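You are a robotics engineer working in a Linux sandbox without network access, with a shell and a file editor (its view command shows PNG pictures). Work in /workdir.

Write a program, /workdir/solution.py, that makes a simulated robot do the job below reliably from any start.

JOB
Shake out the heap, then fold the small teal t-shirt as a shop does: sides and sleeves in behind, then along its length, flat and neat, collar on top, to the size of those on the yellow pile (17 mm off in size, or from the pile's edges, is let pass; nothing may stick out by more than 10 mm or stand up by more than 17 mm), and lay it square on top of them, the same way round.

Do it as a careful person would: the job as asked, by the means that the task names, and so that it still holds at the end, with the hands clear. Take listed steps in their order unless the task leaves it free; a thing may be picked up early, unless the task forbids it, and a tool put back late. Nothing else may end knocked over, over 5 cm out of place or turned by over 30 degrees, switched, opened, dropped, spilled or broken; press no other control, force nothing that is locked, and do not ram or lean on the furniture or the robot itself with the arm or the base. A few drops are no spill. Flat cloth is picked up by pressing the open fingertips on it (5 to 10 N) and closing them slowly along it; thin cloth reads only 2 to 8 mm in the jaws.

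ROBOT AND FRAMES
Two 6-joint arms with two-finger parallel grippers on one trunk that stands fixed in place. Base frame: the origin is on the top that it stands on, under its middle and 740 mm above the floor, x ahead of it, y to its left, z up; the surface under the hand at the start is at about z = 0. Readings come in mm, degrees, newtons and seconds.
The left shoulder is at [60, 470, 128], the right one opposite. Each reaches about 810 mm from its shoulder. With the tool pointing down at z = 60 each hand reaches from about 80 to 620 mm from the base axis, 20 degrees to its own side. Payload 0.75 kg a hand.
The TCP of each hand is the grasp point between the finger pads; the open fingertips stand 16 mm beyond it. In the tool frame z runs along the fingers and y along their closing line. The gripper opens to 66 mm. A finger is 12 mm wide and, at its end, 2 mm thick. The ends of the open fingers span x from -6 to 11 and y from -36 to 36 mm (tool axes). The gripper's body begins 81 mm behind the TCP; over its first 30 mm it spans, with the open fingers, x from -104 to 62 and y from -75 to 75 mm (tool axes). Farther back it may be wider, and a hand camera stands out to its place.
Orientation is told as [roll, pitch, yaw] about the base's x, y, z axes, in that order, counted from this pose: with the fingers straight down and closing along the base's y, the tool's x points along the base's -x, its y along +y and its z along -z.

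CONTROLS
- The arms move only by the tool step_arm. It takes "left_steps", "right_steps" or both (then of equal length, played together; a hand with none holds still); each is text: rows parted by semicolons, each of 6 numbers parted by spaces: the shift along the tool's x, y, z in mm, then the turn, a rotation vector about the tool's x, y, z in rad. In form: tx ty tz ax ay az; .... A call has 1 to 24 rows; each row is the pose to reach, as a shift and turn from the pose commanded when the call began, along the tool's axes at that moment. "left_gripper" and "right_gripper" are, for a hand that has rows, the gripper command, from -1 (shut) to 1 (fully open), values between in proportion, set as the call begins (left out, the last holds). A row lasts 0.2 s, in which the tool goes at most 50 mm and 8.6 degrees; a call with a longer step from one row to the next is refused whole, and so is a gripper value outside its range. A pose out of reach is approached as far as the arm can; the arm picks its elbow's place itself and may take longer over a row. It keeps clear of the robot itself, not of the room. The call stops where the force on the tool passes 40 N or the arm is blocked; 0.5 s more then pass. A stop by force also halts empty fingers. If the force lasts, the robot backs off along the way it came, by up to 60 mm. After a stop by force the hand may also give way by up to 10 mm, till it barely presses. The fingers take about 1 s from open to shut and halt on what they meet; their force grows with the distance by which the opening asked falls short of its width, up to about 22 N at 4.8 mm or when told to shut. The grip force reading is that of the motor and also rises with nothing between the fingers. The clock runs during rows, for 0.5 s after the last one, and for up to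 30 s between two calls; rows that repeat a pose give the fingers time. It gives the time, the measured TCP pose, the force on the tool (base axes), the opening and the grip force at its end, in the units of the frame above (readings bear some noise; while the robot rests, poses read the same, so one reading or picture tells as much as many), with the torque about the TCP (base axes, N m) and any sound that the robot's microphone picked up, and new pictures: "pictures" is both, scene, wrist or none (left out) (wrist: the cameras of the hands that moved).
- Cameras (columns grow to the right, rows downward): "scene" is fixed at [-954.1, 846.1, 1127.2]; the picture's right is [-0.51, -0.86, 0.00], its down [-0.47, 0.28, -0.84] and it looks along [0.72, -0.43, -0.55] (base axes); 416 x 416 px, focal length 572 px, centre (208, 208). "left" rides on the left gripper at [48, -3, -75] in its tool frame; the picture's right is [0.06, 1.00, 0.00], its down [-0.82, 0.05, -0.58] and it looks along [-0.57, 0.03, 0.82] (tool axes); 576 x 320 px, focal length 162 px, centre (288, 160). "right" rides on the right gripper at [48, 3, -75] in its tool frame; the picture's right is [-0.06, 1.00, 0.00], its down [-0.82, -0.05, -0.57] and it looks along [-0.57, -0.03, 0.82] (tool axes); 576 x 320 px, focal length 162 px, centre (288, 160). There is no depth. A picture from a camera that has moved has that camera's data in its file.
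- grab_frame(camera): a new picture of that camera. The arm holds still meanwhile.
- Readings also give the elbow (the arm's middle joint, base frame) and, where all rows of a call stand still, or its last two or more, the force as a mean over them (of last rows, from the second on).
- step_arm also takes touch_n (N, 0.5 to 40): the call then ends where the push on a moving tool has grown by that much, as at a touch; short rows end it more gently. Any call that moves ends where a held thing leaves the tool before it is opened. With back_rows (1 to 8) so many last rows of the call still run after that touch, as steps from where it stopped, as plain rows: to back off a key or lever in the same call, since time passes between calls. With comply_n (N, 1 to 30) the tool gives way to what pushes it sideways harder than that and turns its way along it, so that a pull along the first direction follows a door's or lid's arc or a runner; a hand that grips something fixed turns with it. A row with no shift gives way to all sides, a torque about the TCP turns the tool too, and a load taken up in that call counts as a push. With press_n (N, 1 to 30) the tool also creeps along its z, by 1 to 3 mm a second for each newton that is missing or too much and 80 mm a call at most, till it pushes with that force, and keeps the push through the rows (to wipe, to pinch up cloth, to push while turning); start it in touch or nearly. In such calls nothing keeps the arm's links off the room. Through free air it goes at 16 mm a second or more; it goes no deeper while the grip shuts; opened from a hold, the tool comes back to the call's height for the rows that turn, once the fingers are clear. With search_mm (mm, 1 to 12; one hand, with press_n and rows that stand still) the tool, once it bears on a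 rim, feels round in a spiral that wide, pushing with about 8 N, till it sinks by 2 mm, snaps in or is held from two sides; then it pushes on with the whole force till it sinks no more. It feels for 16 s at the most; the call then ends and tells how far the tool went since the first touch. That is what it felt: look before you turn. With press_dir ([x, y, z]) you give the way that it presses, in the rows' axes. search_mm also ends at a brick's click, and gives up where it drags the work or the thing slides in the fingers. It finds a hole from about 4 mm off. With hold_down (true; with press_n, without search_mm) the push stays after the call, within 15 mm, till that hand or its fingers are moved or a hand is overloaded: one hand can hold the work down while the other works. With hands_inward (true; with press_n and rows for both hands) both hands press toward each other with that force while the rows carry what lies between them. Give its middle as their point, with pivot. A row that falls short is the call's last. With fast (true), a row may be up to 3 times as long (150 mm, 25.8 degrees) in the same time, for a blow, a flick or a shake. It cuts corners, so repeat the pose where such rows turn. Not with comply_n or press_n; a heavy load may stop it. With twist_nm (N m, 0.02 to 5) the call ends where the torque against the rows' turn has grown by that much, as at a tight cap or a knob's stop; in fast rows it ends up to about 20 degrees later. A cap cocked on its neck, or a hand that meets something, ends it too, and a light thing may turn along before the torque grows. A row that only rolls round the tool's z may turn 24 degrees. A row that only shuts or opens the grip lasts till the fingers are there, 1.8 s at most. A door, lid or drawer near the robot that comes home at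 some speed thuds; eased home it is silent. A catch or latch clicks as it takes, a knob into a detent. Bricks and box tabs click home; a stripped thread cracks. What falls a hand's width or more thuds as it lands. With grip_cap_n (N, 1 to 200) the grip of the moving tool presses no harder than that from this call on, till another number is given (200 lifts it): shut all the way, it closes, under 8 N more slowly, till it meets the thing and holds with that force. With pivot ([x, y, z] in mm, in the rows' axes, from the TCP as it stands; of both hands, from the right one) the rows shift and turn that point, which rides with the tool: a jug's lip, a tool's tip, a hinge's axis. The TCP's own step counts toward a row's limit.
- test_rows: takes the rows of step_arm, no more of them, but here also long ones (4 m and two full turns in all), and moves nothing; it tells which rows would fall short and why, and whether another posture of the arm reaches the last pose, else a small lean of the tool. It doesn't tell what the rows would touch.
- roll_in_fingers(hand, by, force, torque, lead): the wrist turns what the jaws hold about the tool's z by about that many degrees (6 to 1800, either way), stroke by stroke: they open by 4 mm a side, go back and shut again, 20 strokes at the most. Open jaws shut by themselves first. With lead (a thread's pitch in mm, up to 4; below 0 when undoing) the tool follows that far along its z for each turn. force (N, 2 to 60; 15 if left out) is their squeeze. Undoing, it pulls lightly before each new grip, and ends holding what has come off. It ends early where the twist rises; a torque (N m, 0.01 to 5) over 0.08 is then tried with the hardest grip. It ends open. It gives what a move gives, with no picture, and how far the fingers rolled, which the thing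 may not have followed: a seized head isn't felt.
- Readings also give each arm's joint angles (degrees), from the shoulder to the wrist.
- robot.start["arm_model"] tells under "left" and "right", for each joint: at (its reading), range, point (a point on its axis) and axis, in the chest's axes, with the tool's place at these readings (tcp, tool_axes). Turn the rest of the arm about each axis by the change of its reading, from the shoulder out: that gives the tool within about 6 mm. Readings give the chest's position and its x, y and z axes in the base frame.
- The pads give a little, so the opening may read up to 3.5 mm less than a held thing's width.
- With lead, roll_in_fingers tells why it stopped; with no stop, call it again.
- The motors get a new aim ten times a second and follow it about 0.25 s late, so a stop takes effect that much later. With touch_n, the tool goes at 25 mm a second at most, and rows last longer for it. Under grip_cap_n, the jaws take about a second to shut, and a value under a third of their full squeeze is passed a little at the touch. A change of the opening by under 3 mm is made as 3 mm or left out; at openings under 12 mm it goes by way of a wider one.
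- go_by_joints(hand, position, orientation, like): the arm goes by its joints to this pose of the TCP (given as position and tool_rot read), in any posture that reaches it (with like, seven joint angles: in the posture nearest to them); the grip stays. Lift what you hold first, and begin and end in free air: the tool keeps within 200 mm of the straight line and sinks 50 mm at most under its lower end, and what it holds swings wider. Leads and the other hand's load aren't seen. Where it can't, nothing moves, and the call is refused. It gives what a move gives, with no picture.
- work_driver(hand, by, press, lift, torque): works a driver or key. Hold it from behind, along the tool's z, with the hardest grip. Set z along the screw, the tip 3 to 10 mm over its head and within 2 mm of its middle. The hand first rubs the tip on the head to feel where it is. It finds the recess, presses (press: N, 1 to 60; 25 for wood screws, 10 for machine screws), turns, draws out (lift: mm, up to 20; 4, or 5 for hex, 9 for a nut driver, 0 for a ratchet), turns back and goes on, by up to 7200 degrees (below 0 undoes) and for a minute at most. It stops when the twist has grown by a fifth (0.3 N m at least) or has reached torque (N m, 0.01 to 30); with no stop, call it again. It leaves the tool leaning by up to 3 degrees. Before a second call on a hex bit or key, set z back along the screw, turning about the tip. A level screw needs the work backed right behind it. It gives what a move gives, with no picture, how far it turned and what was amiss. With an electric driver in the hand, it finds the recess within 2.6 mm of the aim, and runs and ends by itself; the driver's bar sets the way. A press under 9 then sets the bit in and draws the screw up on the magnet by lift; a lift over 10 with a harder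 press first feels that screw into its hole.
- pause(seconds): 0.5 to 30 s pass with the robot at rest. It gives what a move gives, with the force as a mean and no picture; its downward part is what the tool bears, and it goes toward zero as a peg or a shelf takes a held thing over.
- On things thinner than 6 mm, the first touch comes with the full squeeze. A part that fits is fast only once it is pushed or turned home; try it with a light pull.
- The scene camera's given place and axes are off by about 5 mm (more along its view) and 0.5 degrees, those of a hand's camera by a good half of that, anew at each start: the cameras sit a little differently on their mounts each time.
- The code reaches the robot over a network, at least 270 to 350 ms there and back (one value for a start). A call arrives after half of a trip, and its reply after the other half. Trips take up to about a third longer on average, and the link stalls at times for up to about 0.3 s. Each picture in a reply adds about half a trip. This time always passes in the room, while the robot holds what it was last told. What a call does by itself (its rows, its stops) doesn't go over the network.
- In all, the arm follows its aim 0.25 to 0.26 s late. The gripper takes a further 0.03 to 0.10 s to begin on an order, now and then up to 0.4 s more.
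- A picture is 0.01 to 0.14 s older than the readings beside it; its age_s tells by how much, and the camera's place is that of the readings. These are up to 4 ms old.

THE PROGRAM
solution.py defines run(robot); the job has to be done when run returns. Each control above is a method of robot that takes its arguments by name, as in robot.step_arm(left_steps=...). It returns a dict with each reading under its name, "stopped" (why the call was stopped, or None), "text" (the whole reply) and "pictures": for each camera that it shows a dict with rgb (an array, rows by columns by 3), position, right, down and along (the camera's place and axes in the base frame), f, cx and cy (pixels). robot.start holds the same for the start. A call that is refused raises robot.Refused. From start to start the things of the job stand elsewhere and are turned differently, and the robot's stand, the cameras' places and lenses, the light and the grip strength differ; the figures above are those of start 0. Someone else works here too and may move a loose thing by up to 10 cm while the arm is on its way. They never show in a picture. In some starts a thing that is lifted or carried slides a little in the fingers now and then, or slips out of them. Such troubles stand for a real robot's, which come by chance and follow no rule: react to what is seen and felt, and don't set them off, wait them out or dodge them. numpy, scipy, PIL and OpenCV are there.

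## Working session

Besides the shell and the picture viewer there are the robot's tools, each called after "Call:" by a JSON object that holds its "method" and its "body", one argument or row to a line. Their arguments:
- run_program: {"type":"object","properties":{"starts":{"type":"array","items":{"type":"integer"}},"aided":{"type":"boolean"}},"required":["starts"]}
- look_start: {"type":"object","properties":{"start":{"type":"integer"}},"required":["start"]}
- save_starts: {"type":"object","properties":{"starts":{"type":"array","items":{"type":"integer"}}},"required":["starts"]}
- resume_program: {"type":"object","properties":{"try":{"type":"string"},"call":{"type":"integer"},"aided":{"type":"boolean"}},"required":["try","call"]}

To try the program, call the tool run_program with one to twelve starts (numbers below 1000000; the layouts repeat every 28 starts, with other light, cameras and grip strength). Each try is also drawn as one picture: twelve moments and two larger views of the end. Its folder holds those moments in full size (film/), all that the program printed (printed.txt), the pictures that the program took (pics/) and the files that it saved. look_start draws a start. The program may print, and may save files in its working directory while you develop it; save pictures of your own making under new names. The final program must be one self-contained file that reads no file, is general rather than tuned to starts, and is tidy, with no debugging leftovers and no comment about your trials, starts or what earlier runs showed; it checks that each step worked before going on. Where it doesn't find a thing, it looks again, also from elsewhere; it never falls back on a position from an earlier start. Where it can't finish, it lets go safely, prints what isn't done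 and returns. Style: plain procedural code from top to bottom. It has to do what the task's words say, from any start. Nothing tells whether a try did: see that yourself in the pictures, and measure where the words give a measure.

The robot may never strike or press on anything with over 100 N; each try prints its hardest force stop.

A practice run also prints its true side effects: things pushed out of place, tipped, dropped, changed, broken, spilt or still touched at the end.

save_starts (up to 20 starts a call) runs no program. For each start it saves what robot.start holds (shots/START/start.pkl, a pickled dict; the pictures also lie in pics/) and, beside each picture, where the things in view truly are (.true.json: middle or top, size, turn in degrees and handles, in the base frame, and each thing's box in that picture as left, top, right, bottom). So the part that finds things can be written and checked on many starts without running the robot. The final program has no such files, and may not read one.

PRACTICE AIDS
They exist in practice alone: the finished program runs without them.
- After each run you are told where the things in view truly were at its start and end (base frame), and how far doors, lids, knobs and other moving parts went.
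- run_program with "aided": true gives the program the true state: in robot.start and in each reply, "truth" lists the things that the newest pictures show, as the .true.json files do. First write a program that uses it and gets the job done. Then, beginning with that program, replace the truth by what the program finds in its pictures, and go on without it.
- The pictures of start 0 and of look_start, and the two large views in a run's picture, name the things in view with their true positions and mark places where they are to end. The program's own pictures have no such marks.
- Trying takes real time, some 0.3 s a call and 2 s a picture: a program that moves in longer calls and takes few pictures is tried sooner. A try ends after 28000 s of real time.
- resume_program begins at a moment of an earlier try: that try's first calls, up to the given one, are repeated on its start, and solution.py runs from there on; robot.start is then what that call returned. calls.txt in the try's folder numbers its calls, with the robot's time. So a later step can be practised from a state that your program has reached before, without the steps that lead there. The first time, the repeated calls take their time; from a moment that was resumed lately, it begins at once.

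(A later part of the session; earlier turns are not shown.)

```bash
cd /workdir && cat src/a_core.py src/c_hands.py
```

```text
"""Shake out a heaped t-shirt, fold it as a shop does and lay it on the pile.

Lengths are mm, angles are degrees. A hand's pose is six numbers: x, y, z of the fingertips, how far
the fingers lean away from the shoulder, how far they lean to the left, and the roll about them.
"""
import cv2
import numpy as np
from scipy.ndimage import map_coordinates
from scipy.optimize import least_squares

HANDS = ("left", "right")
SHOULDER = {"left": np.array([60.0, 470.0, 128.0]), "right": np.array([60.0, -470.0, 128.0])}
UPPER_ARM, FOREARM, WRIST_TO_TCP, TCP_TO_TIP = 306.0, 300.0, 199.7, 16.0
DOWN = np.diag([-1.0, 1.0, -1.0])
X, Y, Z = np.eye(3)

STATE = {}


class Unfinished(Exception):
    """A step of the job could not be done."""


# ---------------------------------------------------------------- geometry

def unit(v):
    v = np.asarray(v, float)
    return v / (np.linalg.norm(v, axis=-1, keepdims=True) + 1e-9)


def turn(vector):
    """Rotation matrix of a rotation vector in degrees."""
    return cv2.Rodrigues(np.radians(np.asarray(vector, float)))[0]


def rotation_vector(matrix):
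    return np.degrees(cv2.Rodrigues(matrix)[0].ravel())


def heading(v):
    return float(np.degrees(np.arctan2(v[1], v[0])))


def toward(angle):
    return np.array([np.cos(np.radians(angle)), np.sin(np.radians(angle))])


def wrap(angle, period=360.0):
    return (angle + period / 2) % period - period / 2


def placed(points, place):
    """Points of a flat thing's own frame in the base frame; place is x, y, heading."""
    return np.asarray(points, float) @ turn(Z * place[2])[:2, :2].T + place[:2]


def local(points, place):
    return (np.asarray(points, float) - place[:2]) @ turn(Z * place[2])[:2, :2]


def raised(points, z):
    points = np.asarray(points, float)
    return np.concatenate([points, np.full(points.shape[:-1] + (1,), float(z))], -1)


def box(length, width):
    return np.array([[1, 1], [1, -1], [-1, -1], [-1, 1]]) * [length / 2, width / 2]


# ---------------------------------------------------------------- the arms

def frame(hand, pose):
    """TCP and tool axes of a pose."""
    azimuth = heading(pose[:2] - SHOULDER[hand][:2])
    axes = turn(Z * azimuth) @ turn(-Y * pose[3]) @ turn(X * pose[4]) @ DOWN @ turn(Z * pose[5])
    return pose[:3] - TCP_TO_TIP * axes[:, 2], axes


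def pose_for(hand, tip, fingers, closing, roll_near=0.0, period=180.0):
    """The pose whose fingers point along one direction and close along another."""
    tip = np.asarray(tip, float)
    d = turn(-Z * heading(tip[:2] - SHOULDER[hand][:2])) @ unit(fingers)
    pose = np.r_[tip, np.degrees(np.arctan2(d[0], -d[2])), np.degrees(np.arcsin(d[1])), 0.0]
    axes = frame(hand, pose)[1]
    roll = np.degrees(np.arctan2(-closing @ axes[:, 0], closing @ axes[:, 1]))
    pose[5] = roll_near + wrap(roll - roll_near, period)
    return pose


def joints(hand, tcp, axes):
    """A point and the axis of each joint, and the bend of the wrist."""
    shoulder = SHOULDER[hand]
    wrist = tcp - WRIST_TO_TCP * axes[:, 2]
    span = np.linalg.norm(wrist - shoulder)
    out = unit(wrist - shoulder)
    side = unit(np.cross(Z, out))
    cos = np.clip((UPPER_ARM ** 2 + span ** 2 - FOREARM ** 2) / (2 * UPPER_ARM * span), -1, 1)
    elbow = shoulder + UPPER_ARM * (cos * out + np.sqrt(1 - cos ** 2) * np.cross(out, side))
    forearm = unit(wrist - elbow)
    pitch = np.cross(forearm, axes[:, 2])
    pitch = unit(pitch * np.sign(pitch @ side) + 0.01 * side)
    bend = np.degrees(np.arccos(np.clip(forearm @ axes[:, 2], -1, 1)))
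    return [(shoulder, Z), (shoulder, side), (elbow, side), (wrist, forearm), (wrist, pitch), (tcp, axes[:, 2])], bend


def reachable(hand, pose):
    chain, bend = joints(hand, *frame(hand, pose))
    wrist = chain[3][0] - SHOULDER[hand]
    in_front = wrist[:2] @ unit(pose[:2] - SHOULDER[hand][:2]) > 70
    return in_front and 180 < np.linalg.norm(wrist) < 580 and bend < 122 and chain[2][0][1] > -530


def eased(hand, tip, closing, fingers, roll_near, period):
    """The pose nearest to the one asked that the arm reaches with ease by leaning the fingers, or None."""
    tip = np.asarray(tip, float)
    side = unit(np.cross(Z, tip - SHOULDER[hand]))
    closing = side if closing is None else np.r_[closing, 0.0][:3]
    for lean in sorted(range(-39, 101, 3), key=abs):
        pose = pose_for(hand, tip, turn(-side * lean) @ unit(fingers), closing, roll_near, period)
        if reachable(hand, pose):
            return pose
    return None


def easy_pose(hand, tip, closing=None, fingers=-Z, roll_near=0.0, period=180.0):
    pose = eased(hand, tip, closing, fingers, roll_near, period)
    if pose is None:
        raise Unfinished("a place lies out of the %s hand's reach" % hand)
    return pose


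def shifted(hand, pose, by):
    """A pose moved elsewhere, turned as little as may be."""
    axes = frame(hand, pose)[1]
    return easy_pose(hand, pose[:3] + by, axes[:, 1], axes[:, 2], pose[5])


def joint_error(chain, offsets):
    """Rotation and shift from where the motors read the hand to where it is."""
    spin, shift = np.eye(3), np.zeros(3)
    for (point, axis), angle in zip(chain, offsets):
        step = turn(axis * angle)
        shift = shift + spin @ (point - step @ point)
        spin = spin @ step
    return spin, shift


def reading(hand, reply):
    roll, pitch, yaw = reply[hand + "_tool_rot"]
    return np.array(reply[hand + "_position"], float), turn(Z * yaw) @ turn(Y * pitch) @ turn(X * roll) @ DOWN


def where(hand):
    """The pose that a hand has got to."""
    tcp, axes = reading(hand, STATE["reply"])
    spin, shift = joint_error(joints(hand, tcp, axes)[0], STATE["offsets"][hand])
    tcp, axes = spin @ tcp + shift, spin @ axes
    return pose_for(hand, tcp + TCP_TO_TIP * axes[:, 2], axes[:, 2], axes[:, 1], STATE["pose"][hand][5], 360.0)


def command_for(hand, pose):
    """What the motors must read for a pose. A nearly straight wrist is kept in the arm's plane."""
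    goal, goal_axes = frame(hand, pose)
    share = np.clip((joints(hand, goal, goal_axes)[1] - 15) / 15, 0, 1)
    tcp, axes = goal, goal_axes
    for _ in range(3):
        spin, shift = joint_error(joints(hand, tcp, axes)[0], STATE["offsets"][hand])
        tip = spin.T @ (pose[:3] - shift)
        plain = frame(hand, np.r_[tip, pose[3:]])[1]
        axes = turn(share * rotation_vector(spin.T @ goal_axes @ plain.T)) @ plain
        tcp = tip - TCP_TO_TIP * axes[:, 2]
    return tcp, axes


def resync(hand):
    STATE["command"][hand] = reading(hand, STATE["reply"])
    STATE["pose"][hand] = where(hand)


def row_text(hand, commands):
    tcp, axes = STATE["command"][hand]
    rows = [np.r_[axes.T @ (p - tcp), np.radians(rotation_vector(axes.T @ r))] for p, r in commands]
    return ";".join(" ".join("%.5f" % v for v in row) for row in rows)


def plan(routes, step=45.0, swivel=7.5):
    """Cut the hands' routes into rows; the hands pass their waypoints together."""
    now = {hand: STATE["pose"][hand] for hand in routes}
    last = {hand: STATE["command"][hand] for hand in routes}
    rows = {hand: [] for hand in routes}
    for i in range(max(len(route) for route in routes.values())):
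        goal = {hand: np.array(route[min(i, len(route) - 1)], float) for hand, route in routes.items()}
        count = 1
        while True:
            part, excess = {}, 0.0
            for hand in routes:
                poses = np.linspace(now[hand], goal[hand], count + 1)[1:]
                part[hand] = [(pose, command_for(hand, pose)) for pose in poses]
                chain = [last[hand]] + [command for _, command in part[hand]]
                for (p, r), (q, s) in zip(chain, chain[1:]):
                    excess = max(excess, np.linalg.norm(q - p) / step, np.linalg.norm(rotation_vector(r.T @ s)) / swivel)
            if excess <= 1:
                break
            if count > 150:
                raise Unfinished("no smooth way for the hand")
            count = max(count + 1, int(count * min(excess, 8)))
        for hand in routes:
            rows[hand] += part[hand]
            last[hand] = part[hand][-1][1]
        now = goal
    return rows


def move(routes, grip=None, step=45.0, swivel=7.5, rest=0, **options):
    """Take each hand through its waypoints. Tells whether the whole way was gone."""
    routes = {hand: np.atleast_2d(np.array(route, float)) for hand, route in routes.items()}
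    rows = plan(routes, step, swivel)
    rows = {hand: part + [part[-1]] * rest for hand, part in rows.items()}
    count = len(next(iter(rows.values())))
    for first in range(0, count, 24):
        arguments = dict(options)
        if first + 24 < count:
            arguments.pop("pictures", None)
        for hand, part in rows.items():
            arguments[hand + "_steps"] = row_text(hand, [command for _, command in part[first:first + 24]])
            if grip is not None and first == 0:
                arguments[hand + "_gripper"] = grip
        reply = STATE["reply"] = STATE["robot"].step_arm(**arguments)
        cut_short = bool(reply["stopped"]) or any("out of reach" in key for key in reply)
        for hand, part in rows.items():
            pose, (tcp, axes) = part[first:first + 24][-1]
            crept = ((reading(hand, reply)[0] - tcp) @ axes[:, 2] + 3) * axes[:, 2] * ("press_n" in options)
            STATE["pose"][hand], STATE["command"][hand] = pose + np.r_[crept, 0, 0, 0], (tcp + crept, axes)
            if cut_short:
                resync(hand)
        if cut_short:
            return False
    return True


def jaws(width):
    """Gripper command for an opening."""
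    return width / 33.0 - 1.0


def stay(hands, **options):
    return move({hand: STATE["pose"][hand] for hand in hands}, **options)


def begin(robot):
    STATE.update(robot=robot, reply=robot.start, command={}, pose={hand: np.zeros(6) for hand in HANDS},
                 offsets={hand: np.zeros(6) for hand in HANDS}, mount={hand: np.zeros(6) for hand in HANDS})
    for hand in HANDS:
        resync(hand)


# ---------------------------------------------------------------- handling cloth

PARK = {"left": [330, 400, 280, 0, 0, 0], "right": [330, -300, 280, 0, 0, 0]}
OWN_SIDE = {"left": 1, "right": -1}
HAND_BALLS = np.array([[0, 52, -95, 25], [0, -52, -95, 25], [-80, 0, -105, 28], [45, 0, -90, 22],
                       [0, 25, -45, 20], [0, -25, -45, 20]])
MAST_BALLS = np.vstack([np.linspace([0, 0, 100, 18], [-160, 0, 570, 18], 16), [[0, 0, 20, 50], [0, 0, 60, 38]]])


class Setback(Exception):
    """A step went wrong in a way that a fresh try may mend."""


def balls(hand, pose):
    """An arm as balls: x, y, z, radius."""
    tcp, axes = frame(hand, pose)
    chain = joints(hand, tcp, axes)[0]
    links = np.vstack([np.linspace(chain[2][0], chain[3][0], 8), np.linspace(chain[3][0], tcp - 100 * axes[:, 2], 4)])
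    return np.vstack([np.c_[links, np.full(12, 36)], np.c_[tcp + HAND_BALLS[:, :3] @ axes.T, HAND_BALLS[:, 3]]])


def gap(a, b):
    return (np.linalg.norm(a[:, None, :3] - b[None, :, :3], axis=-1) - a[:, None, 3] - b[None, :, 3]).min()


def room_gap(arm):
    """How far an arm stays from the mast, the table, the pile and the basket."""
    over_pile = (np.abs(local(arm[:, :2], STATE["pile"])) < PILE_SIZE / 2 + arm[:, 3:]).all(1)
    over_basket = local(arm[:, :2], STATE["basket"])[:, 1] + arm[:, 3] > -BASKET_SIZE[1] / 2 - 15
    ground = np.where(over_basket, BASKET_TOP, np.where(over_pile, PILE_TOP, 0.0))
    return min(gap(arm, MAST_BALLS) - 15, (arm[:, 2] - arm[:, 3] - ground).min())


def pinch_choices(hand, grip, scoop, slack):
    """Poses that can pinch at a grip, each with its cost and its balls, the best first.

    The finger outside the cloth's edge should be the lower one, so that it gets all layers.
    Close to its shoulder an arm is too stiff to press gently.
    """
    if np.linalg.norm(grip["point"] - SHOULDER[hand][:2]) < 235:
        return []
    swing = [heading(grip.get(key, grip["point"]) - SHOULDER[hand][:2]) for key in ("point", "end")]
    choices, spin = [], grip.get("spin", 0) + swing[0] - swing[1]
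    for swivel in np.unique([0, -slack, slack, -slack / 2, slack / 2]):
        inward = np.r_[toward(heading(grip["inward"]) + swivel), 0]
        for sense in grip.get("senses", (1, -1)):
            for lean in range(-45, 46, 9):
                for cant in scoop + np.array([0, 8, -6, 16, 24, -14]):
                    fingers = turn(inward * lean) @ turn(np.cross(inward, Z) * cant) @ -Z
                    pose = pose_for(hand, np.r_[grip["point"] - 10 * inward[:2], 0], fingers, sense * inward, 0.0, 360.0)
                    rolls = np.abs([pose[5], pose[5] - spin])
                    if rolls.max() < 155 and reachable(hand, pose) and joints(hand, *frame(hand, pose))[1] > 24:
                        arm = balls(hand, pose)
                        cost = abs(swivel) / 10 + (lean / 20) ** 2 + abs(cant - scoop) / 8 + 5 * (cant < -2) + rolls.mean() / 100
                        if room_gap(arm) > 8:
                            choices.append((cost, pose, arm))
    return sorted(choices, key=lambda choice: choice[0])


def pinch_poses(grips, scoop=6, slack=15):
    """Poses for the grips of one or two hands that keep them apart, or None."""
    choices = [pinch_choices(hand, grip, scoop, slack)[:80] for hand, grip in grips.items()]
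    if len(choices) == 1:
        teams = [(choice,) for choice in choices[0]]
    else:
        teams = sorted(((a, b) for a in choices[0] for b in choices[1]), key=lambda team: team[0][0] + team[1][0])
    for team in teams:
        if len(team) == 1 or gap(team[0][2], team[1][2]) > 20:
            return {hand: choice[1] for hand, choice in zip(grips, team)}
    return None


def holding(hand):
    return 0.6 < STATE["reply"][hand + "_opening"] < 19


def go(routes, **options):
    """A move through free air."""
    if not move(routes, **options):
        raise Setback("a hand was stopped on its way")


def carry(routes, **options):
    """A move with cloth in the hands."""
    if not (move(routes, **options) and all(holding(hand) for hand in routes)):
        raise Setback("the cloth slipped from a hand")


def nip(grips, poses, width, thickness):
    """Press the open fingers on the cloth and shut them, the outer one sweeping the edge up to the inner one.

    The soft arms stick on the table, so they are first pushed until the fingers slide.
    """
    starts, sweeps, inward = {}, {}, {hand: np.r_[grip["inward"], 0, 0, 0, 0] for hand, grip in grips.items()}
    for hand, grip in grips.items():
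        closing = frame(hand, poses[hand])[1][:, 1] * width / 2
        sweeps[hand] = np.r_[closing[:2] * np.sign(closing[:2] @ grip["inward"]), min(0, thickness - abs(closing[2])), 0, 0, 0]
        starts[hand] = np.r_[grip["point"] - sweeps[hand][:2], abs(closing[2]), poses[hand][3:]]
    near = {hand: shifted(hand, start - 5 * inward[hand], 30 * Z) for hand, start in starts.items()}
    move(near, grip=jaws(width), step=30, rest=1)
    lag = {hand: np.clip(near[hand][:3] - where(hand)[:3], -25, 25) for hand in grips}
    move({hand: start - 4 * inward[hand] + np.r_[lag[hand] + 3 * Z, 0, 0, 0] for hand, start in starts.items()}, step=16, rest=1)
    for k in range(5):
        now = {hand: where(hand) for hand in grips}
        short = {hand: (starts[hand] - now[hand]) @ inward[hand] for hand in grips}
        if k and max(short.values()) < 2.5 and max(heights[hand] - now[hand][2] for hand in grips) < 5:
            break
        heights = {hand: now[hand][2] for hand in grips}
        for hand in grips:
            grips[hand].setdefault("held", now[hand][:2] + sweeps[hand][:2])
        move({hand: STATE["pose"][hand] + inward[hand] * np.clip((1 + 0.7 * k) * short[hand], 0, 8) for hand in grips}, press_n=6, rest=2)
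    move({hand: STATE["pose"][hand] + sweeps[hand] for hand in grips}, grip=-1, press_n=6, step=7, rest=3)


def pinch(options, width=38, scoop=6, slack=15, thickness=1):
    """Pinch the cloth at the first set of grips that the hands can get at; a hand that misses tries farther in.

    A grip is the point where the fingers are to meet and the way from the cloth's edge inward.
    """
    for grips in options:
        poses = pinch_poses(grips, scoop, slack)
        if poses:
            break
    else:
        raise Setback("the hands cannot get at the cloth")
    idle = {hand: PARK[hand] for hand in HANDS if hand not in grips and not holding(hand)}
    go({hand: shifted(hand, pose, Z * 130) for hand, pose in poses.items()} | idle, grip=jaws(width))
    nip(grips, poses, width, thickness)
    missed = {hand: grip for hand, grip in grips.items() if not holding(hand)}
    if missed:
        say("MISSED", *missed)
        for grip in missed.values():
            grip["point"] = grip.pop("held") + 14 * grip["inward"]
        go({hand: shifted(hand, where(hand), 25 * Z) for hand in missed})
        nip(missed, poses, width + 12, thickness)
    if not all(holding(hand) for hand in grips):
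        raise Setback("the fingers caught no cloth")
    return grips


def settle(goals):
    """Make up for the lag of the soft joints, so that the hands come to rest where they should."""
    for _ in range(2):
        errors = {hand: goal[:3] - where(hand)[:3] for hand, goal in goals.items()}
        if np.abs(list(errors.values())).max() > 3:
            carry({hand: STATE["pose"][hand] + np.r_[np.clip(0.8 * error, -10, 10), 0, 0, 0] for hand, error in errors.items()}, rest=1)


def let_go(ways):
    """Open the fingers a little, comb the held edge down by drawing each hand its way, and lift the hands."""
    stay(ways, grip=jaws(22), rest=1)
    go({hand: shifted(hand, STATE["pose"][hand], np.r_[way, 9]) for hand, way in ways.items()}, step=14)
    go({hand: shifted(hand, STATE["pose"][hand], Z * 125) for hand in ways})


def pair_poses(station, width, spreads, back):
    """Poses of two hands side by side that lean apart and back, and how clear they keep."""
    facing, poses = toward(station[3]), {}
    for (hand, side), spread in zip(OWN_SIDE.items(), spreads):
        outward = side * toward(station[3] + 90)
        fingers = np.r_[-np.tan(np.radians(spread)) * outward - np.tan(np.radians(back)) * facing, -1]
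        poses[hand] = eased(hand, np.r_[station[:2] + outward * width / 2, station[2]], side * facing, fingers,
                            side * 20 - station[3], 360.0)
        if poses[hand] is None:
            return None, -1.0
    arms = [balls(hand, pose) for hand, pose in poses.items()]
    return poses, min(gap(*arms), gap(np.vstack(arms), MAST_BALLS) - 10)


def pair(stations, width):
    """Routes for two hands side by side; a station is x, y, z of their middle and the way they face."""
    best, routes = 0.0, None
    for left, right, back in sorted(np.ndindex(8, 4, 4), key=lambda leans: np.linalg.norm(np.multiply(leans, [1, 1, 2]))):
        poses, least = [], np.inf
        for station in np.array(stations, float):
            found, clearance = pair_poses(station, width, (8 * left, 8 * right), 12 * back)
            poses, least = poses + [found], min(least, clearance)
            if least <= best:
                break
        if least > best:
            best, routes = least, {hand: [pose[hand] for pose in poses] for hand in HANDS}
        if best > 20:
            break
    if routes is None:
        raise Unfinished("the hands cannot carry the shirt there together")
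    return routes


def shake(routes):
    """Jerk the hands up and down between two poses each, and end at the first."""
    carry({hand: route[0] for hand, route in routes.items()})
    carry({hand: [low, low, high, high] * 3 for hand, (high, low) in routes.items()}, fast=True, step=100, swivel=22, rest=2)


def pair_grips(points, inward):
    """Grips for two hands side by side, the left at the first point."""
    ahead = np.sign(toward(heading(points[0] - points[1]) - 90) @ inward)
    return {hand: {"point": point, "inward": inward, "senses": [OWN_SIDE[hand] * ahead]} for hand, point in zip(HANDS, points)}


def held_at():
    """The middle between the hands, how far apart they are and the way they face."""
    left, right = (where(hand)[:2] for hand in HANDS)
    return (left + right) / 2, np.linalg.norm(left - right), wrap(heading(left - right) - 90)


def put_down():
    """Lower whatever the hands still hold to the free part of the table, let go and draw back."""
    held = [hand for hand in HANDS if holding(hand)]
    for hand in HANDS:
        if hand not in held:
            move({hand: STATE["pose"][hand]}, grip=jaws(30))
            move({hand: [shifted(hand, STATE["pose"][hand], Z * max(0, 160 - STATE["pose"][hand][2])), PARK[hand]]})
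    if len(held) == 2:
        move(pair([(330, 110, max(where("left")[2], 200), 0), (400, 110, 35, 0)], held_at()[1]))
    elif held:
        hand, height = held[0], max(where(held[0])[2], 200)
        move({hand: [easy_pose(hand, [330, 100, z], roll_near=STATE["pose"][hand][5] / 3) for z in (height, 50)]})
    if held:
        stay(held, grip=jaws(30), rest=1)
        move({hand: shifted(hand, STATE["pose"][hand], Z * 150) for hand in held})
```

```bash
cd /workdir && cat src/b_see.py src/d_survey.py
```

```text
# ---------------------------------------------------------------- pictures

PILE_SIZE, PILE_TOP = np.array([229.0, 189.0]), 50.0
BOARD_SIZE, BOARD_TOP = np.array([280.0, 240.0]), 8.0
BASKET_SIZE, BASKET_TOP = np.array([300.0, 146.0]), 90.0
FINGER_CORNERS = np.array([[9.2, -33.5, 16.0], [9.2, 33.5, 16.0]])


def colours(rgb):
    """Masks of the teal cloth, its orange print, the yellow pile and the black robot."""
    r, g, b = cv2.GaussianBlur(rgb.astype(np.float32), (0, 0), 0.8).transpose(2, 0, 1)
    teal = (g - r) / (g + r + 20) > 0.06
    warm = (r - b) / (r + 20) > 0.55
    orange = warm & (g < 0.58 * r)
    return {"teal": teal, "orange": orange, "yellow": warm & ~orange, "dark": ~teal & (np.maximum(r, g) < 50)}


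def view_of(hand, reply):
    picture = reply["pictures"][hand]
    tcp, axes = reading(hand, reply)
    view = dict(picture, hand=hand, tcp=tcp, axes=axes, chain=joints(hand, tcp, axes)[0], **colours(picture["rgb"]))
    view["eye"], view["sight"] = camera_place(view, STATE["offsets"][hand], STATE["mount"][hand])
    return view


def camera_place(view, offsets, mount):
    spin, shift = joint_error(view["chain"], offsets)
    sight = turn(view["axes"] @ mount[:3]) @ np.stack([view["right"], view["down"], view["along"]], 1)
    return spin @ (view["position"] + view["axes"] @ mount[3:]) + shift, spin @ sight


def project(view, points, place=None):
    """Pixel columns and rows of points; those behind the camera land far outside."""
    eye, sight = place or (view["eye"], view["sight"])
    d = (points - eye) @ sight
    pixels = view["f"] * d[..., :2] / np.maximum(d[..., 2:], 1.0) + [view["cx"] - 0.5, view["cy"] - 0.5]
    return np.where(d[..., 2:] > 10, np.clip(pixels, -999, 9999), -999.0)


def sample(image, pixels, outside=0.0):
    """An image's values at a table of pixels."""
    return cv2.remap(image.astype(np.float32), pixels.astype(np.float32), None, cv2.INTER_LINEAR,
                     borderMode=cv2.BORDER_CONSTANT, borderValue=outside)


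def grown(mask, size):
    return cv2.dilate(mask.astype(np.uint8), np.ones((size, size), np.uint8)) > 0


def grid(low, high, cell):
    """Table of x, y points; rows run along x."""
    return np.stack(np.meshgrid(np.arange(low[0], high[0], cell), np.arange(low[1], high[1], cell), indexing="ij"), -1)


def drawn(polygon, points):
    """Mask of a polygon on a grid."""
    cell = points[1, 0, 0] - points[0, 0, 0]
    mask = np.zeros(points.shape[:2], np.uint8)
    corners = np.round((np.asarray(polygon) - points[0, 0])[:, ::-1] / cell * 16).astype(np.int32)
    return cv2.fillPoly(mask, [corners], 1, shift=4).astype(np.float32)


def rough_pile(views):
    """Place of the pile from its colours; the print lies away from the collar."""
    points, patch = grid((-200, -600), (600, 300), 6.0), grid((-168, -168), (169, 169), 6.0)
    body, emblem = 0.0, 0.0
    for view in views:
        pixels = project(view, raised(points, PILE_TOP - 5))
        pile = view["yellow"] | view["orange"]
        body = body + sample(np.where(pile, 1.0, np.where(view["dark"], 0.0, -0.7)), pixels)
        emblem = emblem + sample(view["orange"], pixels)
    best, place = 0.0, None
    for angle in range(-180, 180, 4):
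        here = np.array([0.0, 0.0, angle])
        score = (cv2.filter2D(body, -1, drawn(placed(box(*PILE_SIZE), here), patch))
                 + cv2.filter2D(emblem, -1, drawn(placed(box(90, 130) - [50, 0], here), patch)))
        if score.max() > best:
            best, place = score.max(), np.r_[points.reshape(-1, 2)[score.argmax()], angle]
    return place if best * 36 > 0.4 * PILE_SIZE.prod() else None


def find_basket(views):
    """Place of the basket, from its bright rim and the dark line at its foot."""
    points, patch = grid((60, 260), (680, 720), 3.0), grid((-180, -180), (181, 181), 3.0)
    bright, dark = 0.0, 0.0
    for view in views:
        fine, wide = (cv2.GaussianBlur(np.log(view["rgb"].astype(np.float32).mean(2) + 8), (0, 0), blur) for blur in (0.8, 3))
        free = ~grown(view["dark"] | view["teal"], 11)
        ridges, edges = np.clip(fine - wide, -0.08, 0.08) * free, np.minimum(np.hypot(*np.gradient(fine)), 0.04) * free
        bright = bright + sample(ridges + edges / 2, project(view, raised(points, BASKET_TOP)))
        dark = dark - sample(ridges, project(view, raised(points, 0)))
    best, place = -np.inf, None
    for angle in range(-40, 41, 2):
        outer, inner, foot = (drawn(placed(shape, np.array([0.0, 0.0, angle])), patch) for shape in
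                              (box(*BASKET_SIZE + 2), box(*BASKET_SIZE - 10), box(240, 6) - [0, BASKET_SIZE[1] / 2]))
        score = cv2.filter2D(bright, -1, outer - inner) + cv2.filter2D(dark, -1, foot)
        if score.max() > best:
            best, place = score.max(), np.r_[points.reshape(-1, 2)[score.argmax()], angle]
    return place


# ---------------------------------------------------------------- calibration

def finger_corners(views):
    """Pixels of the open fingers' tips, which stay dark in all pictures of a hand."""
    bright = np.percentile([view["rgb"].mean(2) for view in views], 70, axis=0)
    bright = cv2.resize(cv2.GaussianBlur(bright.astype(np.float32), (0, 0), 0.6), None, fx=4, fy=4)
    corners = []
    for column, inward in ((232, 1), (343, -1)):
        window = bright[4 * 105:4 * 150, 4 * (column - 22):4 * (column + 22)]
        rows, columns = np.nonzero(window < np.mean(np.percentile(window, [3, 70])))
        i = np.argmax(0.6 * inward * columns - rows)
        corners.append([column - 22 + (columns[i] - 1.5) / 4, 105 + (rows[i] - 1.5) / 4])
    return np.array(corners)


def landmarks(room):
    """Points on the edges of the board and of the table: where, along what, toward the bright side."""
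    front, left, back = room[5:8]
    board = raised(placed(box(*room[3:5]), room[:3]), BOARD_TOP)
    table = raised([[front, -560], [front, left], [back, left], [back, -560]], 0.0) @ turn(Z * room[8]).T
    edges = [(board[i - 1], board[i], 30) for i in range(4)] + [(table[i], table[i + 1], 60) for i in range(3)]
    points = np.vstack([a + (b - a) * np.linspace(0.05, 0.95, n)[:, None] for a, b, n in edges])
    along = np.vstack([np.tile(unit(b - a), (n, 1)) for a, b, n in edges])
    return points, along, np.cross(along, Z), np.repeat(np.arange(7), [n for _, _, n in edges])


def edge_strengths(view, points, along, inward, offsets):
    """How much brighter the picture gets across each edge point, at some pixel offsets."""
    if "shade" not in view:
        view["shade"] = np.log(cv2.GaussianBlur(view["rgb"][..., 2].astype(np.float32), (0, 0), 0.7) + 8)
        view["busy"] = grown(view["teal"] | view["yellow"] | view["orange"] | view["dark"], 5)
    pixels = project(view, points)
    tangent = unit(project(view, points + along) - pixels)
    normal = tangent[:, ::-1] * [-1, 1]
    normal *= np.sign(((project(view, points + inward) - pixels) * normal).sum(1))[:, None]
    line = pixels[:, None] + offsets[None, :, None] * normal[:, None]
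    strength = sum(sample(view["shade"], line + (normal + k * tangent)[:, None], np.nan)
                   - sample(view["shade"], line + (k * tangent - normal)[:, None], np.nan) for k in (-2, 0, 2)) / 3
    strength[(sample(view["busy"], line, 1.0) > 0) | np.isnan(strength)] = -1
    return pixels, normal, strength


def edge_matches(view, room, reach, edges):
    points, along, inward, edge = landmarks(room)
    offsets = np.arange(-reach, reach + 0.1, 0.5)
    pixels, normal, strength = edge_strengths(view, points, along, inward, offsets)
    peak = np.clip(strength.argmax(1), 1, len(offsets) - 2)
    before, top, after = (strength[np.arange(len(peak)), peak + k] for k in (-1, 0, 1))
    good = (top > 0.04) & (top >= before) & (top >= after) & (np.minimum(before, after) > 0) & (edge < edges)
    good &= strength[:, len(offsets) // 2] > -1
    shift = offsets[peak] + 0.25 * (before - after) / np.minimum(before - 2 * top + after, -1e-6)
    return np.nonzero(good)[0], (pixels + shift[:, None] * normal)[good], normal[good]


def scan_table(views, room):
    """Put the table's edges where the pictures agree on them."""
    for k, values in ((5, np.arange(-260, 20, 5)), (6, np.arange(540, 760, 5)), (7, np.arange(620, 900, 5))):
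        scores = []
        for value in values:
            room[k] = value
            points, along, inward, edge = landmarks(room)
            mine = edge == k - 1
            scores.append(sum(np.clip(edge_strengths(view, points[mine], along[mine], inward[mine],
                                                     np.arange(-2.0, 3))[2].max(1), 0, 0.2).sum() for view in views))
        room[k] = values[np.argmax(np.convolve(scores, [1, 2, 3, 2, 1], "same"))]


def on_plane(view, pixels, height, place=None):
    """Where the rays through some pixels meet a level plane."""
    eye, sight = place or (view["eye"], view["sight"])
    rays = raised((pixels - [view["cx"] - 0.5, view["cy"] - 0.5]) / view["f"], 1.0) @ sight.T
    return (eye + rays * (height - eye[2]) / np.minimum(rays[:, 2:], -0.01))[:, :2]


def pile_rim(view, pile):
    """Some pixels on the rim of the yellow pile."""
    yellow = cv2.morphologyEx(view["yellow"].astype(np.uint8), cv2.MORPH_OPEN, np.ones((3, 3))) > 0
    pixels = np.argwhere(yellow & grown(~yellow & ~view["orange"], 3))[::6, ::-1]
    return pixels[np.linalg.norm(on_plane(view, pixels, 35) - pile[:2], axis=1) < 260]


def calibrate(views, pile):
    """Find the joints' offsets and the cameras' mounts that make all pictures agree. Tells whether they do.

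    First the yellow cloth is brought within the pile's outline, then the edges are matched ever more closely.
    """
    tips = {hand: finger_corners([view for view in views if view["hand"] == hand]) for hand in HANDS}
    rims = [pile_rim(view, pile) for view in views]
    prior = np.r_[np.zeros(24), pile, BOARD_SIZE, -100, 625, 750, 0]
    spread = np.r_[np.tile([1.3, 0.8, 1.0, 2.5, 1.8, 2.5, 0.3, 0.3, 0.3, 3, 3, 3], 2), 40, 40, 8, 1, 1, 200, 200, 200, 0.3]
    value = prior.copy()

    def place_of(view, value):
        mine = value[12 * HANDS.index(view["hand"]):][:12]
        return camera_place(view, mine[:6], mine[6:])

    def misfit(value, matches):
        if matches:
            points = landmarks(value[24:])[0]
            parts = [((project(view, points[index], place_of(view, value)) - pixels) * normal).sum(1)
                     for view, (index, pixels, normal) in zip(views, matches)]
        else:
            spots = np.vstack([on_plane(view, pixels, 35, place_of(view, value)) for view, pixels in zip(views, rims)])
            parts = [np.maximum(np.abs(local(spots, value[24:27])) - PILE_SIZE / 2 + 8, 0).ravel()]
        for k, hand in enumerate(HANDS):
            view = next(view for view in views if view["hand"] == hand)
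            place = camera_place(view, np.zeros(6), value[12 * k + 6:12 * k + 12])
            parts.append((project(view, view["tcp"] + FINGER_CORNERS @ view["axes"].T, place) - tips[hand]).ravel())
        return np.concatenate(parts)

    for stage, reach in enumerate((90, 40, 14, 8, 14, 8, 5, 3, 2.5)):
        if stage == 4:
            scan_table(views, value[24:])
        matches = [edge_matches(view, value[24:], reach, 4 if stage < 4 else 7) for view in views if stage > 1]
        for _ in range(3):
            error = misfit(value, matches)
            slope = np.stack([(misfit(value + 1e-3 * spread * e, matches) - error) * 1e3 for e in np.eye(len(value))], 1)
            weight = 1 / (1 + (5 * error / reach) ** 2) / np.clip(reach / 2, 1.5, 10) ** 2
            weight[-8:] = 2 / (1 + (error[-8:] / 4) ** 2)
            value -= spread * np.linalg.solve(slope.T @ (slope * weight[:, None]) + np.eye(len(value)),
                                              slope.T @ (weight * error) + (value - prior) / spread)
        for view in views:
            view["eye"], view["sight"] = place_of(view, value)
    owners = np.repeat([view["hand"] for view in views], [len(match[0]) for match in matches])
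    if min(np.sum(np.abs(error[:-8][owners == hand]) < 1) for hand in HANDS) < 24 * len(views):
        for view in views:
            view["eye"], view["sight"] = place_of(view, prior)
        return False
    for k, hand in enumerate(HANDS):
        STATE["offsets"][hand], STATE["mount"][hand] = value[12 * k:12 * k + 6], value[12 * k + 6:12 * k + 12]
    say("room", value[24:])
    return True

# ---------------------------------------------------------------- looking at the table

HALF_SHIRT = np.array([[14, 0], [9, 38], [0, 52], [16, 78], [39, 131], [76, 212], [102, 243], [185, 198], [189, 158],
                       [437, 158], [437, 0]], float)
SHIRT_LENGTH, HALF_WIDTH = HALF_SHIRT[-2]
CELL = 2.0
TABLE = grid((-40, -420), (680, 460), CELL)
CALIBRATION_POSES = {
    "left": [[230, 280, 354, 0, 0, 0], [333, 178, 334, 10, 0, 50], [252, 76, 285, 15, 0, 0],
             [404, 76, 245, 20, 0, 90], [334, 146, 315, 20, 0, 150], [284, -68, 187, 35, 0, 60]],
    "right": [[300, -250, 354, 0, 0, 0], [332, -198, 334, 10, 0, -50], [298, -302, 284, -10, 0, 0],
              [380, -330, 244, 0, 0, -90], [334, -247, 315, 20, 0, -150], [400, -400, 234, 0, 0, -60]]}
OPEN_FINGERS = np.array([[0, 126], [90, 132], [226, 109], [243, 117], [243, 142], [196, 262], [168, 304], [392, 304],
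                         [368, 275], [331, 146], [335, 120], [345, 117], [478, 155], [576, 156], [576, 320], [0, 320]])


def look_from(routes, **options):
    go(routes, rest=2, pictures="wrist", **options)
    return [view_of(hand, STATE["reply"]) for hand in routes]


def learn_the_room():
    """Find the pile and the basket, and calibrate both arms on the edges of the pile's board and of the table."""
    views = []
    for shift in ([0, 0, 0], [-30, 20, 25], [30, 10, -15]):
        for poses in zip(*CALIBRATION_POSES.values()):
            views += look_from({hand: pose + np.r_[shift, 0, 0, 0] for hand, pose in zip(HANDS, poses)}, grip=1)
        left, right = ([view for view in views if view["hand"] == hand] for hand in HANDS)
        pile = rough_pile(right)
        if pile is not None and calibrate(views, pile):
            STATE["pile"], STATE["basket"] = rough_pile(right), find_basket(left)
            return go({"left": easy_pose("left", [330, 230, 320], Y), "right": PARK["right"]})
    raise Unfinished("the yellow pile and its board were not found")


def shirt_pixels(view):
    """Masks of the shirt with its print, of the pile, and of the robot."""
    warm = view["yellow"] | view["orange"]
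    count, labels = cv2.connectedComponents(warm.astype(np.uint8))
    yellow_share = np.bincount(labels.ravel(), view["yellow"].ravel(), count) / np.bincount(labels.ravel())
    pile = warm & (yellow_share[labels] > 0.4) & (np.bincount(labels.ravel())[labels] > 150)
    shirt = cv2.morphologyEx((view["teal"] | warm & ~pile).astype(np.uint8), cv2.MORPH_CLOSE, np.ones((3, 3))) > 0
    fingers = cv2.fillPoly(np.zeros(shirt.shape, np.uint8), [OPEN_FINGERS], 1)[:, ::OWN_SIDE[view["hand"]]] > 0
    return shirt, pile, fingers | grown(view["dark"], 7)


def largest(mask):
    count, labels = cv2.connectedComponents(cv2.morphologyEx(mask.astype(np.uint8), cv2.MORPH_OPEN, np.ones((3, 3))))
    sizes = np.bincount(labels.ravel(), minlength=2)[1:]
    return labels == 1 + sizes.argmax()


def from_above(views, height=4.0):
    """The views joined into maps of the table; the nearest and steepest view counts most.

    The footprint is where all views see the shirt, which also holds for a tall heap.
    """
    points = raised(TABLE, height)
    weights, sums, footprint = 1e-12, 0.0, True
    for view in views:
        shirt, pile, robot = shirt_pixels(view)
        pixels, ray = project(view, points), points - view["eye"]
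        visible = sample(robot, pixels, 1.0) < 0.01
        weight = visible * (300 * ray[..., 2] ** 2 / np.linalg.norm(ray, axis=-1) ** 3) ** 6
        here = np.stack([sample(mask, pixels) for mask in (shirt, pile, shirt & (view["orange"] | view["yellow"]))])
        weights, sums = weights + weight, sums + weight * here
        footprint = footprint & (~visible | (here[0] + here[1] > 0.1))
    shirt, pile, emblem = sums / weights > 0.5
    return {"shirt": largest(shirt), "footprint": largest(shirt & footprint), "pile": largest(pile), "print": emblem}


def area(mask):
    return mask.sum() * CELL ** 2


def survey(stations=(150, 320, 490), height=4.0):
    """Look over the free part of the table with both hands."""
    views = []
    for x in sorted(stations, reverse=bool(STATE["pose"]["left"][0] > np.mean(stations))):
        views += look_from({"left": easy_pose("left", [x, 220, 300], Y), "right": easy_pose("right", [x, -40, 300], Y)}, grip=1)
    sight = from_above(views, height)
    if area(sight["shirt"]) < 5000:
        raise Unfinished("the teal shirt was not found")
    return sight


def end_of(shirt, direction):
    """The outermost bit of cloth in a direction, and the way it points."""
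    points = TABLE[shirt]
    tip = points[np.argmax(points @ direction)]
    tip = points[np.linalg.norm(points - tip, axis=1) < 10].mean(0)
    outward = unit(tip - points[np.linalg.norm(points - tip, axis=1) < 45].mean(0))
    return tip + 3 * outward, outward


def rim(mask, place, axis, side, stations):
    """How far a mask reaches along one of a place's axes, to one side, at some stations on the other."""
    points = local(TABLE[mask], place)
    return side * np.array([np.max(side * points[np.abs(points[:, 1 - axis] - station) < 1.5, axis], initial=-999) + 0.5
                            for station in stations])


def fitted_line(stations, values):
    """Slope, offset and unevenness of the line through most of some values."""
    first, second = np.triu_indices(len(stations), len(stations) // 3)
    slope = np.median((values[second] - values[first]) / (stations[second] - stations[first]))
    offset = np.median(values - slope * stations)
    return slope, offset, np.percentile(np.abs(values - slope * stations - offset), 90)


def outline():
    """Points all round the flat shirt in its own frame, whose x runs from the collar to the hem."""
    half = np.vstack([np.linspace(a, b, int(np.linalg.norm(b - a) / 6), endpoint=False) for a, b in zip(HALF_SHIRT, HALF_SHIRT[1:])])
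    return np.vstack([half, half * [1, -1]])


def depth_in(mask):
    """A function that tells how far points lie inside a mask."""
    inside, outside = (cv2.distanceTransform(part.astype(np.uint8), cv2.DIST_L2, 5) for part in (mask, ~mask))
    depth = CELL * (inside - outside - mask + 0.5)
    return lambda points: map_coordinates(depth, (points - TABLE[0, 0]).T / CELL, order=1, cval=-99.0)


def fitted_outline(depth, points, place):
    """The place near a rough one where points lie best on a mask's edge, and how far each is off."""
    fit = least_squares(lambda place: depth(placed(points, place)), place, loss="cauchy", f_scale=3.0)
    return fit.x, np.abs(fit.fun)


def top_edge(y):
    """Points on the edge that runs from sleeve to sleeve over the collar."""
    return np.stack([np.interp(np.abs(y), HALF_SHIRT[:7, 1], HALF_SHIRT[:7, 0]), y], -1)


def find_shoulders(shirt):
    """The shirt's place as its collar tells it; None unless that lies flat and free, with both shoulders or a sleeve."""
    contours = cv2.findContours(shirt.astype(np.uint8), cv2.RETR_EXTERNAL, cv2.CHAIN_APPROX_NONE)[0]
    edge = TABLE[tuple(max(contours, key=len)[:, 0, ::-1].T)]
    depth, best, found = depth_in(shirt), 2.8, None
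    for right, left in ((-140, 140), (-85, 215), (-215, 85)):
        points, places = top_edge(np.arange(right, left + 1, 5.0)), []
        chord = points[-1] - points[0]
        for k, start in enumerate(edge):
            onward = np.roll(edge, -k, 0)[::-1] - start
            angle = heading(onward[np.argmax(np.linalg.norm(onward, axis=1) > np.linalg.norm(chord))]) - heading(chord)
            places.append(np.r_[placed(-points[0], np.r_[start, angle]), wrap(angle)])
        place, errors = fitted_outline(depth, points, min(places, key=lambda place: np.mean(depth(placed(points, place)) ** 2)))
        say("shoulders", place, np.sqrt(np.mean(errors ** 2)))
        if np.sqrt(np.mean(errors ** 2)) < best:
            best, found = np.sqrt(np.mean(errors ** 2)), place
    return found


def find_hem(shirt):
    """The shirt's place as its lower part tells it; None unless that lies flat and free."""
    patch, best, place = grid((-252, -252), (253, 253), 3 * CELL), 0.93, None
    for angle in range(0, 360, 4):
        inside, margin, around = (drawn(placed(box(length, 2 * HALF_WIDTH + extra) - [75, 0], np.array([0, 0, angle])), patch)
                                  for length, extra in ((134, -16), (166, 16), (210, 60)))
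        around *= (1 - margin) * (patch @ toward(angle) > -150)
        score = cv2.filter2D(shirt[::3, ::3].astype(np.float32), -1, inside / inside.sum() - around / around.sum(),
                             borderType=cv2.BORDER_CONSTANT)
        if score.max() > best:
            best, place = score.max(), np.r_[TABLE[::3, ::3].reshape(-1, 2)[score.argmax()], angle]
    if place is None:
        return None
    across, along = np.arange(-110.0, 111, 5), np.arange(-150.0, -44, 5)
    slope, offset, uneven = fitted_line(across, rim(shirt, place, 0, 1, across))
    left, right = (rim(shirt, place, 1, side, along) for side in (1, -1))
    say("hem", place, best, uneven, np.percentile(np.abs(left - right - 2 * HALF_WIDTH), 80))
    if uneven > 10 or np.percentile(np.abs(left - right - 2 * HALF_WIDTH), 80) > 26:
        return None
    place = np.r_[placed([offset, np.median(left + right) / 2], place), place[2] - np.degrees(slope)]
    return np.r_[placed([-SHIRT_LENGTH, 0], place), place[2]]


def grip_on(mask, place, point, outward, depth):
    """A grip on the cloth's edge near a point of a place's frame; outward is an angle in that frame."""
    spot = np.r_[placed(point, place), place[2] + outward]
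    return {"point": placed([np.median(rim(mask, spot, 0, 1, [-4, 0, 4])) - depth, 0], spot), "inward": -toward(spot[2])}


def fitted_box(mask, place):
    """Place, length and width of a nearly rectangular thing, from a rough place of it."""
    for _ in range(3):
        points = local(TABLE[mask], place)
        low, high = np.percentile(points, [15, 85], axis=0)
        along = np.arange(low[0], high[0], 4.0)
        slopes = [fitted_line(along, rim(mask, place, 1, side, along))[0] for side in (1, -1)]
        place = np.r_[placed((low + high) / 2, place), place[2] + np.degrees(np.mean(slopes))]
    half = (high - low) / 2
    ends = np.array([[side * np.percentile(side * rim(mask, place, axis, side, np.linspace(-1, 1, 31) * half[1 - axis]), 70)
                      for axis in (0, 1)] for side in (-1, 1)])
    return np.r_[placed(ends.mean(0), place), place[2]], ends[1] - ends[0]


def look_at_pile(height):
    """Maps from the right hand above the pile, true at some height."""
    views = []
    for x, y in ((-75, -30), (25, 30)):
        views += look_from({"right": easy_pose("right", np.r_[STATE["pile"][:2] + [x, y], 290], Y)}, grip=1)
    return from_above(views, height)
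```

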